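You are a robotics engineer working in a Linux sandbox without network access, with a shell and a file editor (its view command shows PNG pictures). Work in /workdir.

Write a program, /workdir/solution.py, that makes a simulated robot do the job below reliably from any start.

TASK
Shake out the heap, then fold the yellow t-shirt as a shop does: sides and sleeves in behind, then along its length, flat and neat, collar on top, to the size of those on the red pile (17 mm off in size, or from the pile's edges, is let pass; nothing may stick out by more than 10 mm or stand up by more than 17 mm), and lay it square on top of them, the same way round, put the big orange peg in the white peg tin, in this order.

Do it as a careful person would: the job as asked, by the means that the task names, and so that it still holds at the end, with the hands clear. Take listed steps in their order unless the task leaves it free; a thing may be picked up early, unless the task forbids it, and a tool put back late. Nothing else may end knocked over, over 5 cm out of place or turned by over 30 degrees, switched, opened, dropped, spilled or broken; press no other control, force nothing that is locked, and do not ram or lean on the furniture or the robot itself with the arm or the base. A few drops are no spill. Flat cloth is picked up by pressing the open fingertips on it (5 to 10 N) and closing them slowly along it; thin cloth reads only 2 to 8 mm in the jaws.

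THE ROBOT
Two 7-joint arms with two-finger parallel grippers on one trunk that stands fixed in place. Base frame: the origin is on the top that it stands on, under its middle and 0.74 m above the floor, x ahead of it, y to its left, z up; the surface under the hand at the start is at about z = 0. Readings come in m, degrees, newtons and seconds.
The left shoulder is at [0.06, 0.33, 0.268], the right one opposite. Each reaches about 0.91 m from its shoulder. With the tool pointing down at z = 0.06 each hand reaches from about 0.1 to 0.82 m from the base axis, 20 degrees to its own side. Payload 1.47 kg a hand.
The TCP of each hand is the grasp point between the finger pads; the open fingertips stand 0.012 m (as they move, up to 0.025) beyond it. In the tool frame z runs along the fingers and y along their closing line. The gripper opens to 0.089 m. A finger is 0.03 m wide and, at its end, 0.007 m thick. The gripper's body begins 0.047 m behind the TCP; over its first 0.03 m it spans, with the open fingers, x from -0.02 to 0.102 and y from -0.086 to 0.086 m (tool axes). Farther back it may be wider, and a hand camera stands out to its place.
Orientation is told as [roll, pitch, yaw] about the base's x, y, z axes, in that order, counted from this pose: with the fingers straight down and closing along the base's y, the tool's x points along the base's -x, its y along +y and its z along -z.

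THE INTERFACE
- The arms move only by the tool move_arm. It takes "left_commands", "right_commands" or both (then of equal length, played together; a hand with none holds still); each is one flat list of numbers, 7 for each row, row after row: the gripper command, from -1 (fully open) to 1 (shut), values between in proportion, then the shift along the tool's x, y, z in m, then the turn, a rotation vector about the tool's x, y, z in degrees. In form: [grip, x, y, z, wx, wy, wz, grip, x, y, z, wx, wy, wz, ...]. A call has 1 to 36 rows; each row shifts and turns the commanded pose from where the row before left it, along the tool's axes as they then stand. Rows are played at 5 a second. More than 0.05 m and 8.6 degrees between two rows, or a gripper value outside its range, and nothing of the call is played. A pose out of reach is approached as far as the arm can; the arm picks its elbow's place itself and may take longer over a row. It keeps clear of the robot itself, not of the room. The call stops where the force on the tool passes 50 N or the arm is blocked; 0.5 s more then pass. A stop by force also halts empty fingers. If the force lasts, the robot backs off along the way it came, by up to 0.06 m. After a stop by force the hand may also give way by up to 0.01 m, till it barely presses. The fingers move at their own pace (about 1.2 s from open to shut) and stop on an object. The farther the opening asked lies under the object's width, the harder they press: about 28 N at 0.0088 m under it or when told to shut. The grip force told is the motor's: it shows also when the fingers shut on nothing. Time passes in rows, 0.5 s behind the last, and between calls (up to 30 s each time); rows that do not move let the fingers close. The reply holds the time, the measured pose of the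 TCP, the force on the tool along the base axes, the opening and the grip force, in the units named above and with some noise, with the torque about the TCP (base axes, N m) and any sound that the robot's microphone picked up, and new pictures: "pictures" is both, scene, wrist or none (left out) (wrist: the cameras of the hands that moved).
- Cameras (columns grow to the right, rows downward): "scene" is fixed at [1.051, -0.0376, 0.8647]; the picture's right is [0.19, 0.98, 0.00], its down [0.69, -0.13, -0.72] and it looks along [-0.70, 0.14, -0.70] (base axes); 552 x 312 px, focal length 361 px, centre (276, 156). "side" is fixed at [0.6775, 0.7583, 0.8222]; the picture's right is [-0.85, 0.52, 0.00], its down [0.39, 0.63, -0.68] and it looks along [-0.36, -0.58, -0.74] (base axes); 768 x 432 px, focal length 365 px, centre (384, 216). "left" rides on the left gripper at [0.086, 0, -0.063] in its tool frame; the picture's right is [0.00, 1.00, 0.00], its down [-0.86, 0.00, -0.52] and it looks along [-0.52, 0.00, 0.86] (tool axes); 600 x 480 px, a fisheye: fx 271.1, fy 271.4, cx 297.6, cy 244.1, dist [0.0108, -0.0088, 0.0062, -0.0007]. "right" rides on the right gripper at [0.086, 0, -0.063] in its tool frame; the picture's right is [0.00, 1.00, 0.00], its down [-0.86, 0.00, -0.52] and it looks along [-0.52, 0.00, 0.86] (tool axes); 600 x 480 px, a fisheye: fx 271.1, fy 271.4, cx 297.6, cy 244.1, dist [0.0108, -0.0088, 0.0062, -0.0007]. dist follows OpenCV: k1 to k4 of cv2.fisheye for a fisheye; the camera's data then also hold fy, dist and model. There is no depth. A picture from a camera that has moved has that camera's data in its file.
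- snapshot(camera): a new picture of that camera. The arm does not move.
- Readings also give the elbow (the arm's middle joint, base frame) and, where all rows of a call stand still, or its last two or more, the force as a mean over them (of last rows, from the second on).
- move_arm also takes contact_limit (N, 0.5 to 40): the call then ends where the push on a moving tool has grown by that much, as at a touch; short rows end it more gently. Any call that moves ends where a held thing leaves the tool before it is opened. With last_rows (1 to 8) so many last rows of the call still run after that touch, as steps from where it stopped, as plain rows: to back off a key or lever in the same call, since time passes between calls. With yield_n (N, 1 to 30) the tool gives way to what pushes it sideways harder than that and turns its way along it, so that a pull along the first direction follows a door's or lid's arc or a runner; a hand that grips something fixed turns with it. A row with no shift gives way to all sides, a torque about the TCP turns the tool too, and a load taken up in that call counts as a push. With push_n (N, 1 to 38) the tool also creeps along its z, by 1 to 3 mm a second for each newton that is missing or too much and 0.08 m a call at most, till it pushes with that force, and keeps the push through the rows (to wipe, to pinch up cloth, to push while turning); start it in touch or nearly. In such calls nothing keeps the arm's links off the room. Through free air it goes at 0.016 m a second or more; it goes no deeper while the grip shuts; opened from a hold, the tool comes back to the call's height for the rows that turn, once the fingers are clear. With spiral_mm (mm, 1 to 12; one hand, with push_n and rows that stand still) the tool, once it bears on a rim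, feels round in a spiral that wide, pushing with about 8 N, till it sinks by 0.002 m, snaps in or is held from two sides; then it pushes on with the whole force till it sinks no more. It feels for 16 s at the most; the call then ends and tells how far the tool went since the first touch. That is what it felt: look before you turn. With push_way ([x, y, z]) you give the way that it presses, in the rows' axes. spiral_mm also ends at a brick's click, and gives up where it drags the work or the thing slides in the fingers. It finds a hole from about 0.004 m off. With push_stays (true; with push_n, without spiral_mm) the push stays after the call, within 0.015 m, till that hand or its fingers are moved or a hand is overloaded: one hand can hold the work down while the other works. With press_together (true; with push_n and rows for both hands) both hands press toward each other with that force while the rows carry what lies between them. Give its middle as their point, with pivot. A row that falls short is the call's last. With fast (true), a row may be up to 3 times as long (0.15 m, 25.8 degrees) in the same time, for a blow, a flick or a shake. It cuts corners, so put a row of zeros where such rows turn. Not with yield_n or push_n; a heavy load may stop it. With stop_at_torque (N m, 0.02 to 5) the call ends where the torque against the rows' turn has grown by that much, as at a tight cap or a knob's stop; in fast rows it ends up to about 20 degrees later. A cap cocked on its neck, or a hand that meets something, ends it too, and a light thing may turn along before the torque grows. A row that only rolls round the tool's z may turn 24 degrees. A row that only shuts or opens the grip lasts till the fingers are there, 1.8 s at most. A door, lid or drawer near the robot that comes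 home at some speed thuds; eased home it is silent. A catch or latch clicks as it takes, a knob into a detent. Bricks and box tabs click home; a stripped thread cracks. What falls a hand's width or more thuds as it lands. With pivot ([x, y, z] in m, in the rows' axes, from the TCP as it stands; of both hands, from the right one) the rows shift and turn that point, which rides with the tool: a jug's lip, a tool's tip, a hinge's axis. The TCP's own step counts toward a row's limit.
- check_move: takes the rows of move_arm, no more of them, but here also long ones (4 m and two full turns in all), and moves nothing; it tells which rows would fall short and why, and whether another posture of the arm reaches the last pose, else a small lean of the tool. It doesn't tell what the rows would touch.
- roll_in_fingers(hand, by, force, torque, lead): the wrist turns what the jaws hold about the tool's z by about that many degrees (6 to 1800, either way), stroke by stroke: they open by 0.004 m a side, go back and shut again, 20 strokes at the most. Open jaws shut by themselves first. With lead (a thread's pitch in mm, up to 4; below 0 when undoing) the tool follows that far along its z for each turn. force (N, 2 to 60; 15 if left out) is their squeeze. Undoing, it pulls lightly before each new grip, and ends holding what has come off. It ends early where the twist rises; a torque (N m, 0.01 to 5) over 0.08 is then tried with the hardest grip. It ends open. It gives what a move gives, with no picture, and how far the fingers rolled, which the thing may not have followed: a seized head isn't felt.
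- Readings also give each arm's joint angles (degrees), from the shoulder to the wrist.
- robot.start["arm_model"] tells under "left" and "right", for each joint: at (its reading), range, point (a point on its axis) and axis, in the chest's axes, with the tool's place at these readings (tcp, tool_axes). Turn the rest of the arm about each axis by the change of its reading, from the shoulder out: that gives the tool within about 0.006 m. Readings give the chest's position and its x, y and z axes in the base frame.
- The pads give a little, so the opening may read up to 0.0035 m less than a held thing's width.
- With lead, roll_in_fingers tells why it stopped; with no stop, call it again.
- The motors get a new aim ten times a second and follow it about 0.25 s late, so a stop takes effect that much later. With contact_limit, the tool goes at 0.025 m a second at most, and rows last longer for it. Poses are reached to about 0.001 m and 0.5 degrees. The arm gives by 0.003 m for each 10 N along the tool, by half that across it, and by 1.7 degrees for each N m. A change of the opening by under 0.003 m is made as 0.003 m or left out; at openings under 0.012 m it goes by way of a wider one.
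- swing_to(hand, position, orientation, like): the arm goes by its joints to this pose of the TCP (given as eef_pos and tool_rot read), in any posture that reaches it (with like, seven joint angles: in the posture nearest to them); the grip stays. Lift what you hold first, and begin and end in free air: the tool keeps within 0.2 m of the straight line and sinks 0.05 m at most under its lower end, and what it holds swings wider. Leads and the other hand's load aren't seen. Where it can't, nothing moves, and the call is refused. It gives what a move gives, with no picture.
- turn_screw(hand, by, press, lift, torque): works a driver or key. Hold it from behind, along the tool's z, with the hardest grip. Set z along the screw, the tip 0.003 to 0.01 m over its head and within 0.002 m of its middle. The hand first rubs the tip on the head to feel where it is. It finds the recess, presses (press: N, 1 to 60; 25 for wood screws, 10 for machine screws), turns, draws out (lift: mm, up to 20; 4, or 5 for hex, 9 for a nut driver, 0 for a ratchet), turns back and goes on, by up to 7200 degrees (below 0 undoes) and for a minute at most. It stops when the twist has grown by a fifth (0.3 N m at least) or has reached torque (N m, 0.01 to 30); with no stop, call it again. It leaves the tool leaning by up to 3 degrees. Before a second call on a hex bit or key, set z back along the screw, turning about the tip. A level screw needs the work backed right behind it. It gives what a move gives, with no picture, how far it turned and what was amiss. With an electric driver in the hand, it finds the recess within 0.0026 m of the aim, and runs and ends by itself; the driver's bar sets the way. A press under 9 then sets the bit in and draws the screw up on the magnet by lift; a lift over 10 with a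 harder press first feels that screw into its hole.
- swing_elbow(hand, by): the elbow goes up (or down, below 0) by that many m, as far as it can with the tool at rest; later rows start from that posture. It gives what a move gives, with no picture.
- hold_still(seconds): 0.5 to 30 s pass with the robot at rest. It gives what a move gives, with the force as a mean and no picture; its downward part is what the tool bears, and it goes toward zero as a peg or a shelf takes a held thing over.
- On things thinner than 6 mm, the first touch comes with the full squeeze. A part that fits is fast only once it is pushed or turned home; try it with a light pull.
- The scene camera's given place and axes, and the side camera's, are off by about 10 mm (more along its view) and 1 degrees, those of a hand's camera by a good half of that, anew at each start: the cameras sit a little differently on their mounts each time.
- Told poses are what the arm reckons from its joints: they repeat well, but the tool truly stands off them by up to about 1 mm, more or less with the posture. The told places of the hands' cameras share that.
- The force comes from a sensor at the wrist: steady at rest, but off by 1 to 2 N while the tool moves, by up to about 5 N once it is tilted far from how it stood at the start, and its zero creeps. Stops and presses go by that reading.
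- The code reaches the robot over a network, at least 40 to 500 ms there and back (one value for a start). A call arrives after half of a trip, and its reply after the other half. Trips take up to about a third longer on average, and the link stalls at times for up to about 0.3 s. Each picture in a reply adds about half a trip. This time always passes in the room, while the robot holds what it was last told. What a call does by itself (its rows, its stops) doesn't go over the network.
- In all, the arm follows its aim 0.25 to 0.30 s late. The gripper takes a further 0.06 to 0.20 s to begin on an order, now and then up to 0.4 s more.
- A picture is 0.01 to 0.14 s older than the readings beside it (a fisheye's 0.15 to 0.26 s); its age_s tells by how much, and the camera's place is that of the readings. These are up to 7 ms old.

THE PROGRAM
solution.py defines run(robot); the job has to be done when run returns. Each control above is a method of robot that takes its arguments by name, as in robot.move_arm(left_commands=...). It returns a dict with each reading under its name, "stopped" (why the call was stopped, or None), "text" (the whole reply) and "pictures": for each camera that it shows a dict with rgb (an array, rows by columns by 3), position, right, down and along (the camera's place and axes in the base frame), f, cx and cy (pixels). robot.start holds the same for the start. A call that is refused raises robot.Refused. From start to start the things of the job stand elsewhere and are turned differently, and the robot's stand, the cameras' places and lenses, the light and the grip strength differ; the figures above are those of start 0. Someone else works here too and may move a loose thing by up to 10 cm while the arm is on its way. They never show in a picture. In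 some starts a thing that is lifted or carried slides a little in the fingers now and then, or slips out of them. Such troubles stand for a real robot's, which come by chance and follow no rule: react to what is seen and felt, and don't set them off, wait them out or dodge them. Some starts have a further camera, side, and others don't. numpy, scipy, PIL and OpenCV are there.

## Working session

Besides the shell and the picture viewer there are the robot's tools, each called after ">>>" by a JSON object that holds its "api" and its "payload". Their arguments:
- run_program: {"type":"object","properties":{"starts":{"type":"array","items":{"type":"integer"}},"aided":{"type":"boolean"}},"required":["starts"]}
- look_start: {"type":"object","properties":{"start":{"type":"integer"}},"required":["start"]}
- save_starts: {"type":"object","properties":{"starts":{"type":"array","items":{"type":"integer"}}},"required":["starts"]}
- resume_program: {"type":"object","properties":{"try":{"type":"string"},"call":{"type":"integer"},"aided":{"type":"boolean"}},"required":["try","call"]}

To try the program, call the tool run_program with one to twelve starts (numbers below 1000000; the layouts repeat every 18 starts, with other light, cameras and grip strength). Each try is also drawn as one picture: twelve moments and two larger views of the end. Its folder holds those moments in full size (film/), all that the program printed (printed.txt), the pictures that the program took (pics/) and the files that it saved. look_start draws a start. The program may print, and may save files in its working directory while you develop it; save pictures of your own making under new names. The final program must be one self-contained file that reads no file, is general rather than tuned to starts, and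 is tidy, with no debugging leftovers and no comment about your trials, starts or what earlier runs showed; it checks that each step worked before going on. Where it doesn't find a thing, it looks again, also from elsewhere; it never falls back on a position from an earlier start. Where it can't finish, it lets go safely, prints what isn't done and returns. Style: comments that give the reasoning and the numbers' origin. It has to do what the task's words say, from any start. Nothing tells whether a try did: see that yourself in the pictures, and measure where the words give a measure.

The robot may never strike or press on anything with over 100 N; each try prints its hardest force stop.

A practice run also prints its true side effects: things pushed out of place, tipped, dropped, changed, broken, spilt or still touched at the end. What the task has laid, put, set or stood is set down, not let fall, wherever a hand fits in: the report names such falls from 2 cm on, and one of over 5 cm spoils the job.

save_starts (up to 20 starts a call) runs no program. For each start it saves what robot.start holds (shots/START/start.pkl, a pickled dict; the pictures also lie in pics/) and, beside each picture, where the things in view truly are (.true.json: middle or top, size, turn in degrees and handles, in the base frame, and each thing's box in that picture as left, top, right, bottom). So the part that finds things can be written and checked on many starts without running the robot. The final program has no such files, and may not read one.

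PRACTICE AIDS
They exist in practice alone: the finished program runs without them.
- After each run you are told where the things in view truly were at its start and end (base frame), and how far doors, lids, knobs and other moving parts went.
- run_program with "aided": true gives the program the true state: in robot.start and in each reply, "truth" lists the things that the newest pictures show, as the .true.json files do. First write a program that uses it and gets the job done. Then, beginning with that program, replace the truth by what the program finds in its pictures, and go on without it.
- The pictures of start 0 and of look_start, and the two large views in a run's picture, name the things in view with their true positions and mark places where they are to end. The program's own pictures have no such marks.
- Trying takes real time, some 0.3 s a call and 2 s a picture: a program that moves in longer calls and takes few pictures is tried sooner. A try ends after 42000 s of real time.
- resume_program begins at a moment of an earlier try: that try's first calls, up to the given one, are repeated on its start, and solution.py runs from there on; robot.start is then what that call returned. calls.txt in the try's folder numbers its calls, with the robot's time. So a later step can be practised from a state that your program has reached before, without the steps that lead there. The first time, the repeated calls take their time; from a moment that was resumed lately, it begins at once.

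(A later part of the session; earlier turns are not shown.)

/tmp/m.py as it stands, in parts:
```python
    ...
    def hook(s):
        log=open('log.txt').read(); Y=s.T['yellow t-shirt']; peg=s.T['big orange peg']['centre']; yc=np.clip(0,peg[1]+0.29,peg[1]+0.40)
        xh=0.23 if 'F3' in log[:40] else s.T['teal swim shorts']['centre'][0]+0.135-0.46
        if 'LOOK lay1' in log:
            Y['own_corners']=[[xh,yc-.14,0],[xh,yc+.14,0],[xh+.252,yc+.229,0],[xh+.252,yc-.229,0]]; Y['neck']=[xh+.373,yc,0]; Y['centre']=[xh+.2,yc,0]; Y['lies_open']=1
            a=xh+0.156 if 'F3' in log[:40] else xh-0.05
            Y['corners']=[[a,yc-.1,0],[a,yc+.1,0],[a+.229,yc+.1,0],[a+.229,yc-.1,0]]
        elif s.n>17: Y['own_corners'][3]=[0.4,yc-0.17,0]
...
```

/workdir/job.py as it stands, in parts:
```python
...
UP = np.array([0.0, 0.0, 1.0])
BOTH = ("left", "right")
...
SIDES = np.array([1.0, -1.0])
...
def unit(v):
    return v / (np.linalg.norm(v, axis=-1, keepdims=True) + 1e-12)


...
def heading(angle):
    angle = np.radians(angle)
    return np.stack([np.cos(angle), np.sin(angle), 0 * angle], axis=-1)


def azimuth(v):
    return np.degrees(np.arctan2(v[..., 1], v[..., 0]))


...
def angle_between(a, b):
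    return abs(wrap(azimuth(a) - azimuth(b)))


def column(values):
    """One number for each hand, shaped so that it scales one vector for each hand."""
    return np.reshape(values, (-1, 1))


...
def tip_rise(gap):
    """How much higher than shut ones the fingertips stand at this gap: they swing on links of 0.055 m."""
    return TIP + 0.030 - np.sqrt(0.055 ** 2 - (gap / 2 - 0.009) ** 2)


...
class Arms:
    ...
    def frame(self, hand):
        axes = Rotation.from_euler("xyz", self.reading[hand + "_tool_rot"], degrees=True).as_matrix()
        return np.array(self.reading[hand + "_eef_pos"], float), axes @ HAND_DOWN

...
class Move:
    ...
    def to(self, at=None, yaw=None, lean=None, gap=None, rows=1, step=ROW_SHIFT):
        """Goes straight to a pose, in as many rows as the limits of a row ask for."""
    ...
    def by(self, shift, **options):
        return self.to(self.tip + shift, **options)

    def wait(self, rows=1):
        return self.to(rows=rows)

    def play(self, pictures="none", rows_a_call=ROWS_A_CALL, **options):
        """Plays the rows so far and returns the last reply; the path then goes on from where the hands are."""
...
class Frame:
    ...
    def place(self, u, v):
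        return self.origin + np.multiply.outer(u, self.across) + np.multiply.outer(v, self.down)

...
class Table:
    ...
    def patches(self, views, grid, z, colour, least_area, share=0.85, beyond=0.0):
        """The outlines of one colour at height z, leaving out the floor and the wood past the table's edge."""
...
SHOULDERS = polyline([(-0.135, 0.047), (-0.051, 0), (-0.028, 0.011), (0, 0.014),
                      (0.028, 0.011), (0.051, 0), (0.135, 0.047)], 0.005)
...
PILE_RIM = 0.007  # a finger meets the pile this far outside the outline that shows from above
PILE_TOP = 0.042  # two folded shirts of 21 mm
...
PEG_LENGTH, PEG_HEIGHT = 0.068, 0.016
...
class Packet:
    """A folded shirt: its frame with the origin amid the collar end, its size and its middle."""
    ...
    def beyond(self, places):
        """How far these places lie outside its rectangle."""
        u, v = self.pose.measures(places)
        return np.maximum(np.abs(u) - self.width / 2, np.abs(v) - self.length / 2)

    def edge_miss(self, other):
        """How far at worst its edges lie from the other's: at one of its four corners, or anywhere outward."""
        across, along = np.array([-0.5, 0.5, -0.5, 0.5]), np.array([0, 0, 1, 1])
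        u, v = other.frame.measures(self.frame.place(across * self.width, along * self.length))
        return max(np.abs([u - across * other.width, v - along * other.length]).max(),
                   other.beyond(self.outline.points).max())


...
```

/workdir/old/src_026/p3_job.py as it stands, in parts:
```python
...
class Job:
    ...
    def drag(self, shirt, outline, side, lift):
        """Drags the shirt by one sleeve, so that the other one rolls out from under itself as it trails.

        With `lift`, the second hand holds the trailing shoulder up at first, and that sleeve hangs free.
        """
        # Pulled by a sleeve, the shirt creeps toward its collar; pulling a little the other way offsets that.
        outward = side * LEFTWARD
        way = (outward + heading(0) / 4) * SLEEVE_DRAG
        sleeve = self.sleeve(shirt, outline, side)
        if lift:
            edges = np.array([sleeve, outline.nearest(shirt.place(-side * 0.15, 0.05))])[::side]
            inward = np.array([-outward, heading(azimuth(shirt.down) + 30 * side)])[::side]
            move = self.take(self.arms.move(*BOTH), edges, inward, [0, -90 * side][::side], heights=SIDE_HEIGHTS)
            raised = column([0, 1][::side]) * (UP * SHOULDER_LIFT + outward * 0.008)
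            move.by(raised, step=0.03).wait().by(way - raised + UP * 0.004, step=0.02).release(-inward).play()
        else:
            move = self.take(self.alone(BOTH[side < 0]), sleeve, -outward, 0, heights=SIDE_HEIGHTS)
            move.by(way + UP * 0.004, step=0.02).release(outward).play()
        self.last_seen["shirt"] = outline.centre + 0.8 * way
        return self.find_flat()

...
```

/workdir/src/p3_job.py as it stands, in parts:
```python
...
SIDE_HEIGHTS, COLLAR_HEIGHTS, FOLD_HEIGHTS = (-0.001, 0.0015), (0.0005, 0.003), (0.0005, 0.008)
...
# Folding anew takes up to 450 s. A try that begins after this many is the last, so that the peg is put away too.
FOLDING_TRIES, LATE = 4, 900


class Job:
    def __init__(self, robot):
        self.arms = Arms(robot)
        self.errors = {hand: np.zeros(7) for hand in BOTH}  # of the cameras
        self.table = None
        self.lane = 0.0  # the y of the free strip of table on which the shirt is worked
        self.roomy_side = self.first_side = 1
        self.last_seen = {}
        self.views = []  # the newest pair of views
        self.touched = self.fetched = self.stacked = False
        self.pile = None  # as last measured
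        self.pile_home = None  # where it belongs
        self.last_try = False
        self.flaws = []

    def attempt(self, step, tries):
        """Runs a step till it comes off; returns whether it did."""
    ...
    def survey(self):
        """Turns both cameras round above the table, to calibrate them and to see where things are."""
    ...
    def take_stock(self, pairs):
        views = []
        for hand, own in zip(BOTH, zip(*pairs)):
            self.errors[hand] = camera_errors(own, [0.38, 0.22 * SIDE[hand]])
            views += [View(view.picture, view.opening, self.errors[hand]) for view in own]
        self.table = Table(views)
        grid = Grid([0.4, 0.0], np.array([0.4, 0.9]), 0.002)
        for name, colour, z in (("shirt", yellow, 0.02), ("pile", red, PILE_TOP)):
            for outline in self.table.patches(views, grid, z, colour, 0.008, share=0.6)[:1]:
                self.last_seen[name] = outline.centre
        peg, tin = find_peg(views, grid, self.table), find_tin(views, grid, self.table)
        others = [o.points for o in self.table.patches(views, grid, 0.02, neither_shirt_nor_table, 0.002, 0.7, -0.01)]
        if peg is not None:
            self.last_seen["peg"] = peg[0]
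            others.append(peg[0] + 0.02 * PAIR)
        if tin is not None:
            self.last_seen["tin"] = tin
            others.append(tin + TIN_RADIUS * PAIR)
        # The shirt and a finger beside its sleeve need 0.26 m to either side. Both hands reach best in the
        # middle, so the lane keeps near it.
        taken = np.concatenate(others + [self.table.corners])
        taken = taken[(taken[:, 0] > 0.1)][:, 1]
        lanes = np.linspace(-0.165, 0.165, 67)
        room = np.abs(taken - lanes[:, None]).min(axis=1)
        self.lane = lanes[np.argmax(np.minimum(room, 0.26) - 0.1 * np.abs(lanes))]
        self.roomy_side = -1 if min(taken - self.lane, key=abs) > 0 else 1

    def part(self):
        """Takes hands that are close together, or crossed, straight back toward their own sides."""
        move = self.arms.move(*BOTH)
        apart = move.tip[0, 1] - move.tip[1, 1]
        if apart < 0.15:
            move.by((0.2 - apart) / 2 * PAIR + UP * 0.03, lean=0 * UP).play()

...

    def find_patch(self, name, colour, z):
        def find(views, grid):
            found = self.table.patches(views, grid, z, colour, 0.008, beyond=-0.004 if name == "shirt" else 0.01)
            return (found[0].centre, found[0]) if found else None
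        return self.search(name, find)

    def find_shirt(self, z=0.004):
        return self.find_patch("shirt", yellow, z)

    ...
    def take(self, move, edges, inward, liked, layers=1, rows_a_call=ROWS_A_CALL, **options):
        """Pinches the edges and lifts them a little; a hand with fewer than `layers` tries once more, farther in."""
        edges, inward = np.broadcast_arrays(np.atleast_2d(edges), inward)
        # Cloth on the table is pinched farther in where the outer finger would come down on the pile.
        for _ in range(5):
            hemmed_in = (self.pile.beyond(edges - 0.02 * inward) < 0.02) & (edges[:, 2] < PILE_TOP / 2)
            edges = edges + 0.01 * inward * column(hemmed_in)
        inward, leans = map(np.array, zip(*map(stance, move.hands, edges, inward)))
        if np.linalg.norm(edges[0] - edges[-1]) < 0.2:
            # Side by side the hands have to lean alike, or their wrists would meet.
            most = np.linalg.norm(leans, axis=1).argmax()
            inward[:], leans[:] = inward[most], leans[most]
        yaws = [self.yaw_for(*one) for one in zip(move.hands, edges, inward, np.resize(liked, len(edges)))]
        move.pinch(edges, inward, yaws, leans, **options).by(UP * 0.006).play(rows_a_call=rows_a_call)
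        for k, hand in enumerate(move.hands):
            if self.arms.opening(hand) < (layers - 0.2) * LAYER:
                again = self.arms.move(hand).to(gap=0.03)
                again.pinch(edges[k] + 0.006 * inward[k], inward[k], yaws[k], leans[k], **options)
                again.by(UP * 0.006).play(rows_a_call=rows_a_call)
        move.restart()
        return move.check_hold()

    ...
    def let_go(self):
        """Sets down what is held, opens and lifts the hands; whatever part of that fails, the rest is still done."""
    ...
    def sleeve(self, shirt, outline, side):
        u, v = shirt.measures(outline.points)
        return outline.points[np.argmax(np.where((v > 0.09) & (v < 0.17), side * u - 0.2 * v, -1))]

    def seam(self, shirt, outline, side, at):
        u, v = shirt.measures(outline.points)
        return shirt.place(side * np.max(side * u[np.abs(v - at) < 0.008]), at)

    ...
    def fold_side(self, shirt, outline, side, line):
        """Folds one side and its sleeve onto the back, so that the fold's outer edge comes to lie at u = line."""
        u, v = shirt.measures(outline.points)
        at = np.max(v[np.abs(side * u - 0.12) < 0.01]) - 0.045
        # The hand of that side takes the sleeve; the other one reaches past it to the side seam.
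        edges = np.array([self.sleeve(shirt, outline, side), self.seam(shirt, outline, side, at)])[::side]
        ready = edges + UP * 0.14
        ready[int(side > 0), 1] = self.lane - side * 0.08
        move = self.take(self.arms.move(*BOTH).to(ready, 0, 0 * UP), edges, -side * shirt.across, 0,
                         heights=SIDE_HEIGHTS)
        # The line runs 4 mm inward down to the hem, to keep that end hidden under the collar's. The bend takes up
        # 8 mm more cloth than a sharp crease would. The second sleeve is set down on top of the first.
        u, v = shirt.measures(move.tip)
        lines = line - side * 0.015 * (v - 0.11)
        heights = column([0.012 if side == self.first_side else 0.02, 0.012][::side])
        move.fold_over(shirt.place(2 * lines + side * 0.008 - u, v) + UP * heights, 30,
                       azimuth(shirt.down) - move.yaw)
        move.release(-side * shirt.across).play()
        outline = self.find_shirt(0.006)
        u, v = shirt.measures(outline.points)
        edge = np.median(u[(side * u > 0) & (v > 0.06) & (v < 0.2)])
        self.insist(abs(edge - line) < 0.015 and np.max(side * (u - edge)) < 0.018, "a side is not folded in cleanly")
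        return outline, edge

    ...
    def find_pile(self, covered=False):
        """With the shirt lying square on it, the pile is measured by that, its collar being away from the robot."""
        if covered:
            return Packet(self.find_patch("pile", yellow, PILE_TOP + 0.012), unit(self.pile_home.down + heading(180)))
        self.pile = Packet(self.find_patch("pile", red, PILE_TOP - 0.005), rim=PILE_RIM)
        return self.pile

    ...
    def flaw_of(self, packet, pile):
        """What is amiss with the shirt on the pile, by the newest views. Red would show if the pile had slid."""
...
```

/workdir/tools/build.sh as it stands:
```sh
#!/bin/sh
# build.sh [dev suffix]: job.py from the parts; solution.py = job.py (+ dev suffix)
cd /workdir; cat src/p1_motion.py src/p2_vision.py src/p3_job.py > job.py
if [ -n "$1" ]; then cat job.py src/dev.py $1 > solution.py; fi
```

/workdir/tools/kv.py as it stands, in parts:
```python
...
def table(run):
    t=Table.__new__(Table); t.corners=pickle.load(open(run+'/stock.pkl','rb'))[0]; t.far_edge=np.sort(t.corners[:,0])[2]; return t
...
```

View /workdir/view/a.png

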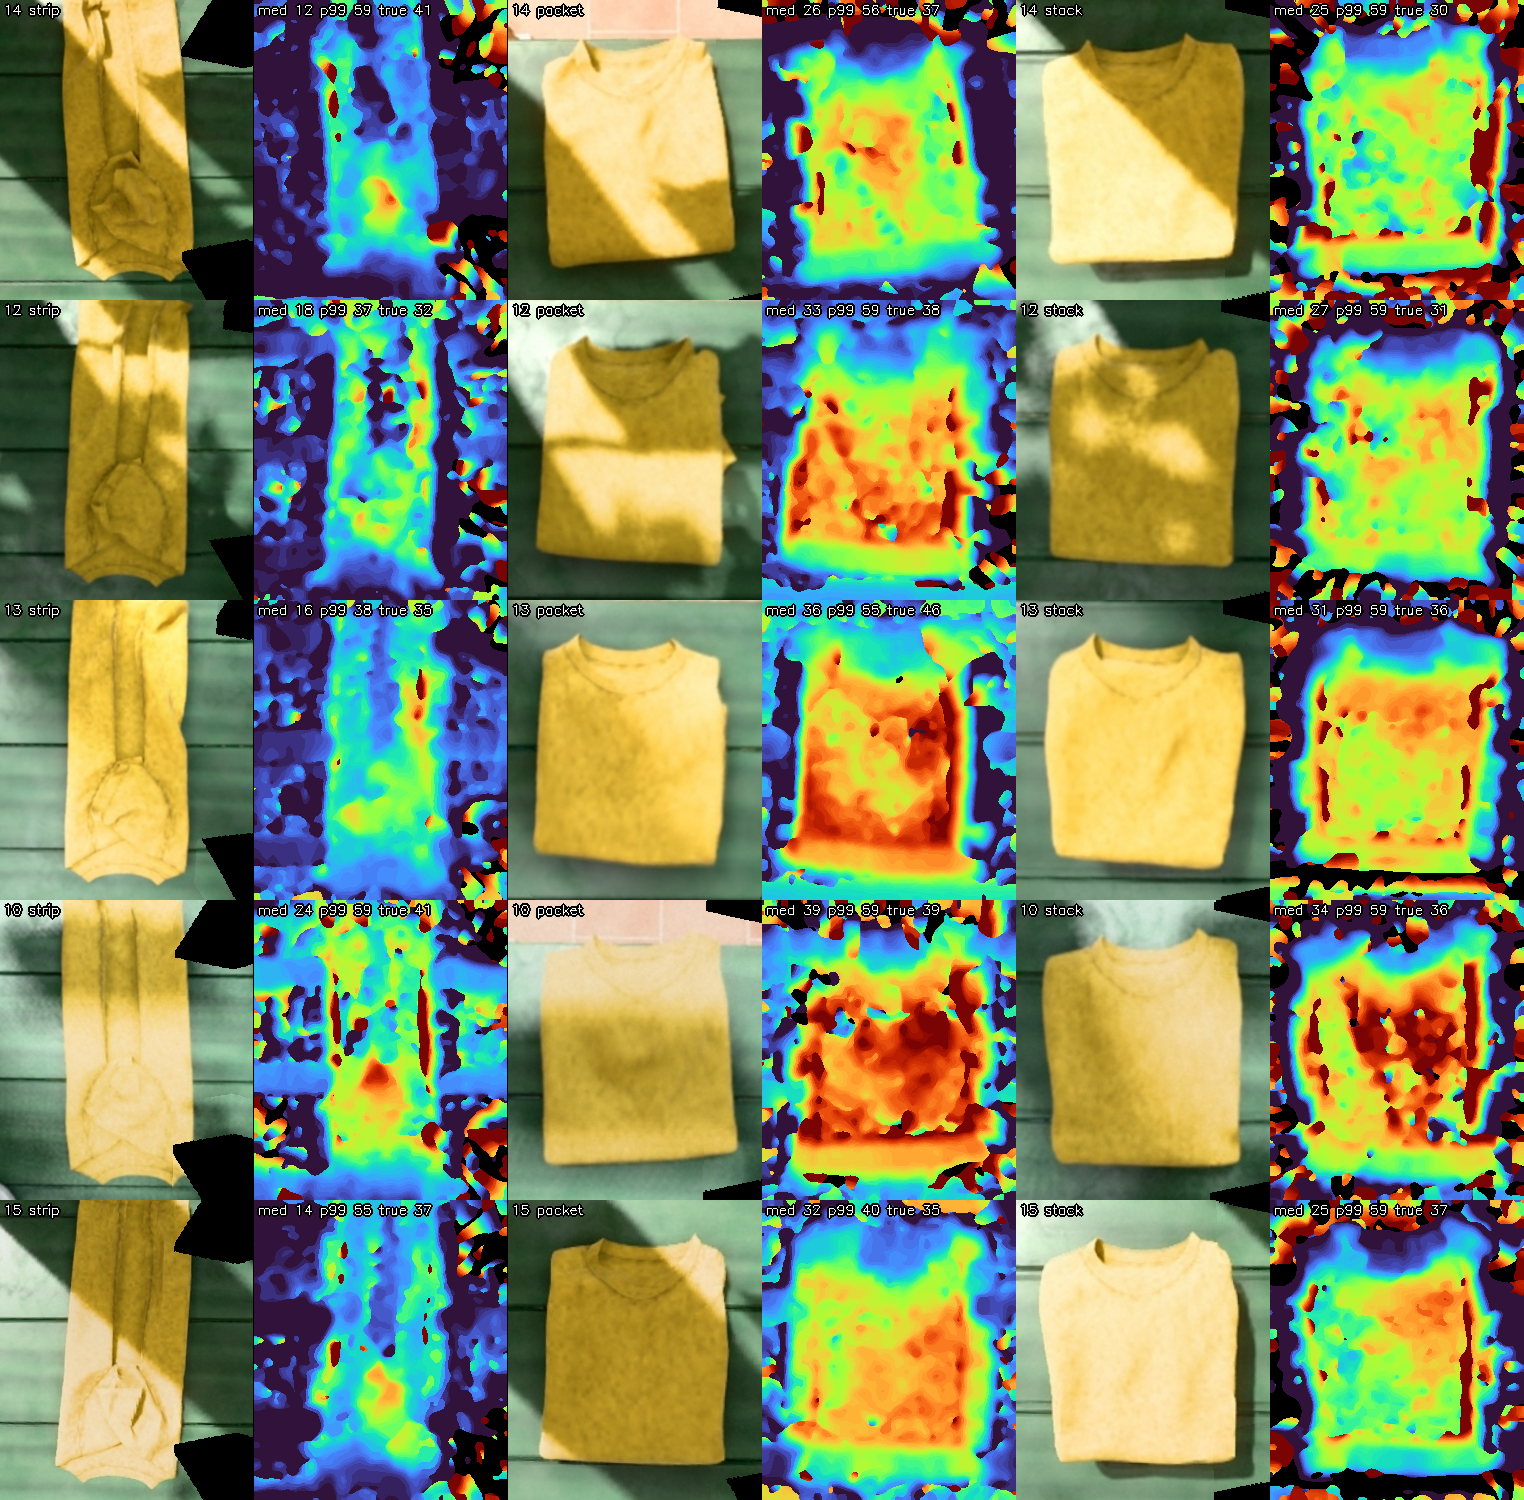

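```bash
cd /workdir; python3 - <<'E'
p='src/p3_job.py'
s=open(p).read()
def rep(old,new):
    global s
    assert s.count(old)==1,old
    s=s.replace(old,new)
rep('''        self.pile_home = None  # where it belongs
''','''        self.pile_home = None  # where it belongs
        self.peg_line = np.zeros((0, 3))  # points along the peg
''')
rep('''            self.last_seen["peg"] = peg[0]
''','''            self.last_seen["peg"] = peg[0]
            self.peg_line = peg[0] + column(np.linspace(-0.5, 0.5, 15)) * PEG_LENGTH * peg[1]
''')
rep('''        # Cloth on the table is pinched farther in where the outer finger would come down on the pile.
        for _ in range(5):
            hemmed_in = (self.pile.beyond(edges - 0.02 * inward) < 0.02) & (edges[:, 2] < PILE_TOP / 2)
            edges = edges + 0.01 * inward * column(hemmed_in)
''','''        # Cloth on the table is pinched farther in where the outer finger would come down on the pile or the peg.
        for _ in range(5):
            finger = edges - 0.02 * inward
            room = np.minimum(self.pile.beyond(finger), cKDTree(self.peg_line).query(finger)[0])
            edges = edges + 0.01 * inward * column((room < 0.02) & (edges[:, 2] < PILE_TOP / 2))
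''')
rep('''    def find_patch(self, name, colour, z):
        def find(views, grid):
            found = self.table.patches(views, grid, z, colour, 0.008, beyond=-0.004 if name == "shirt" else 0.01)
''','''    def find_patch(self, name, colour, z, beyond):
        def find(views, grid):
            found = self.table.patches(views, grid, z, colour, 0.008, beyond=beyond)
''')
rep('''self.find_patch("shirt", yellow, z)''','''self.find_patch("shirt", yellow, z, -0.004)''')
rep('''            return Packet(self.find_patch("pile", yellow, PILE_TOP + 0.012), unit(self.pile_home.down + heading(180)))
        self.pile = Packet(self.find_patch("pile", red, PILE_TOP - 0.005), rim=PILE_RIM)
''','''            # The sunlit floor is yellowish too, and at this height it shows up to 2 cm inside the table's edge.
            outline = self.find_patch("pile", yellow, PILE_TOP + 0.012, -0.02)
            return Packet(outline, unit(self.pile_home.down + heading(180)))
        self.pile = Packet(self.find_patch("pile", red, PILE_TOP - 0.005, 0.01), rim=PILE_RIM)
''')
rep('''        edges = np.array([self.sleeve(shirt, outline, side), self.seam(shirt, outline, side, at)])[::side]
''','''        sleeve = self.sleeve(shirt, outline, side)
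        edges = np.array([sleeve, self.seam(shirt, outline, side, at)])[::side]
''')
rep('''        move = self.take(self.arms.move(*BOTH).to(ready, 0, 0 * UP), edges, -side * shirt.across, 0,
                         heights=SIDE_HEIGHTS)
''','''        move = self.take(self.arms.move(*BOTH).to(ready, 0, 0 * UP, 0.04), edges, -side * shirt.across, 0,
                         heights=SIDE_HEIGHTS)
        # A flat sleeve slopes by 26 degrees. One that is swung toward the hem has a pleat, which swinging back opens.
        arm = sleeve - shirt.place(*SHOULDERS[-1] * (side, 1))
        swing = side * np.clip(angle_between(arm, side * shirt.across) - 26, 0, SWING)
        move.by(column([1, 0][::side]) * (heading(azimuth(arm) + swing) * np.linalg.norm(arm) - arm), rows=2)
''')
rep('''FOLDING_TRIES, LATE = 4, 900
''','''FOLDING_TRIES, LATE = 4, 900
SWING = 16
''')
open(p,'w').write(s)
E
python3 -c "
import numpy as np
from scipy.spatial import cKDTree
print(cKDTree(np.zeros((0,3))).query(np.zeros((2,3)))[0])"
cat > exp/e028.py <<'E'
def say(*a): print(*a, file=sys.stderr); print('SAY', *a)
def after(name, hook):
    f = getattr(Job, name)
    def w(j, *a, **k):
        r = f(j, *a, **k); hook(j, r, *a); return r
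    setattr(Job, name, w)
def top(): return _TRUTH.get('Y', {}).get('top_z')
def size(p): return '%.0fx%.0f out %.0f' % (p.width * 1e3, p.length * 1e3, p.sticks_out * 1e3)
after('fold_side', lambda j, r, *a: say('side top', top()))
after('fold_length', lambda j, p, *a: say('folded', size(p), 'top', top()))
def report(j, tag, p, pile): say(tag, size(p), 'edge %.0f' % (p.edge_miss(pile) * 1e3), 'top', top(), j.flaw_of(p, pile) or '')
_lg = Job.let_go
def lg(j):
    e = sys.exc_info()[1]
    if e: say('SETBACK', traceback.extract_tb(e.__traceback__)[1].name, str(e)[:90]); traceback.print_exc(file=sys.stdout)
    _lg(j)
Job.let_go = lg
def pat(j, packet, pile, height, spots, gap):
    j.part()
    move = j.arms.move(*BOTH); down = packet.frame.down
    yaws = azimuth(-down) + 90 * SIDES; low = PILE_TOP + height - tip_rise(gap)
    for i, (u, v) in enumerate(spots):
        at = packet.frame.place(u - 0.055 * SIDES, np.array([v, v]))
        if not i: move.to(at + UP * 0.14, yaws, 0 * UP, gap).play()
        move.to(at + UP * (PILE_TOP + 0.05)).to(at + UP * (low + 0.01)).to(at + UP * low).wait().play()
        print('PATF', j.arms.reading['left_ft_force'][2], j.arms.reading['right_ft_force'][2])
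        move.to(at + UP * (PILE_TOP + 0.05))
    move.by(UP * 0.05).play()
    return Packet(j.find_shirt(PILE_TOP + 0.012), pile.frame.down)
_mend = Job.mend
def mend(j, p, pile):
    report(j, 'laid', p, pile)
    p = pat(j, p, pile, 0.016, [(-0.02, 0.09), (0.02, 0.09), (0.035, 0.11), (-0.035, 0.11)], 0.035); report(j, 'pat1', p, pile)
    p = _mend(j, p, pile); report(j, 'mended', p, pile)
    p = pat(j, p, pile, 0.010, [(0.0, 0.08), (0.045, 0.08), (0.02, 0.12), (-0.02, 0.12), (-0.045, 0.10)], 0.025); report(j, 'pat2', p, pile)
    return p
Job.mend = mend
def main(robot):
    j = Job(robot); j.survey(); j.last_try = True
    j.attempt(j.fold_and_stack, 1)
    j.attempt(j.return_pile, 3); say('home top', top()); j.let_go()
E
sh tools/build.sh exp/e028.py; python3 tools/mock5.py 6 12 17 10 2>&1 | grep -v "stance\|push" | tail; cat tools/mock.py | head -40
```

```text
[inf inf]
== 6 lane 0.12
   clock 400 calls 177
== 12 lane -0.17
   clock 444 calls 195
== 17 lane 0.15
   clock 393 calls 173
== 10 lane 0.10
   clock 424 calls 189
"""kinematic mock: checks row limits and rough reach"""
import sys,pickle,json,os,numpy as np
sys.path.insert(0,'/workdir'); sys.path.insert(0,'/workdir/tools')
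from base import *; from layouts import lay
class Mock:
    class Refused(Exception): pass
    def __init__(s,n,hook=None):
        s.start=pickle.load(open(f'/workdir/shots/{n%18}/start.pkl','rb')); s.T=lay(n%18); s.hook=hook
        s.T.setdefault('teal swim shorts',{'name':'teal swim shorts','centre':[0.595,-0.5,0]})
        s.st={k:v for k,v in s.start.items() if k!='arm_model'}; s.start['truth']=s.truth(); s.n=0; s.j={}
        s.kin={h:Kin(s.start['arm_model'][h],np.array(s.start['chest position'])) for h in HANDS}
        s.q={h:np.radians(s.start[h+'_joint angles']) for h in HANDS}
    def truth(s): return [t for k,t in s.T.items() if not k.endswith('_low')]
    def out(s,dt):
        s.n+=1
        if s.hook: s.hook(s)
        s.st['clock']+=dt; return {**s.st,'text':'','stopped':None,'truth':s.truth()}
    def swing_to(s,hand,position,orientation,like):
        s.st[hand+'_eef_pos']=position; s.st[hand+'_tool_rot']=orientation; s.q[hand]=np.radians(like); s.j[hand]=like[6]; assert abs(like[6]-wrist_turn(hand,position,rpy(*orientation)))<30,(like,wrist_turn(hand,position,rpy(*orientation))); return s.out(5)
    def move_arm(s,left_commands=None,right_commands=None,fast=False,**k):
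        for h,c in (('left',left_commands),('right',right_commands)):
            if c is None: continue
            c=np.array(c).reshape(-1,7); assert 1<=len(c)<=36
            p=np.array(s.st[h+'_eef_pos'],float); R=rpy(*s.st[h+'_tool_rot']); worst=0
            for r in c:
                m=3 if fast else 1
                assert np.linalg.norm(r[1:4])<=0.05*m+1e-9 and np.linalg.norm(r[4:])<=8.6*m+1e-9 and abs(r[0])<=1,r
                p=p+R@r[1:4]; R=R@Rot.from_rotvec(r[4:],degrees=True).as_matrix()
                e=stretch(h,p,R); j=wrist_turn(h,p,R); s.j[h]+=(j-s.j[h]+180)%360-180
                bad=max(e-0.643,0.105-e,(abs(s.j[h])-170)/1000)
                if bad>worst: worst=bad; wp=p,round(e,3),round(s.j[h])
            if worst: print('MOCK call',s.n+1,h,*wp,file=sys.stderr)
            s.st[h+'_eef_pos']=p.round(4).tolist(); s.st[h+'_tool_rot']=to_rpy(R).round(2).tolist(); s.st[h+'_joint angles']=np.degrees(s.q[h]).tolist()
        return s.out(len(left_commands or right_commands)/7*0.2+1)
```

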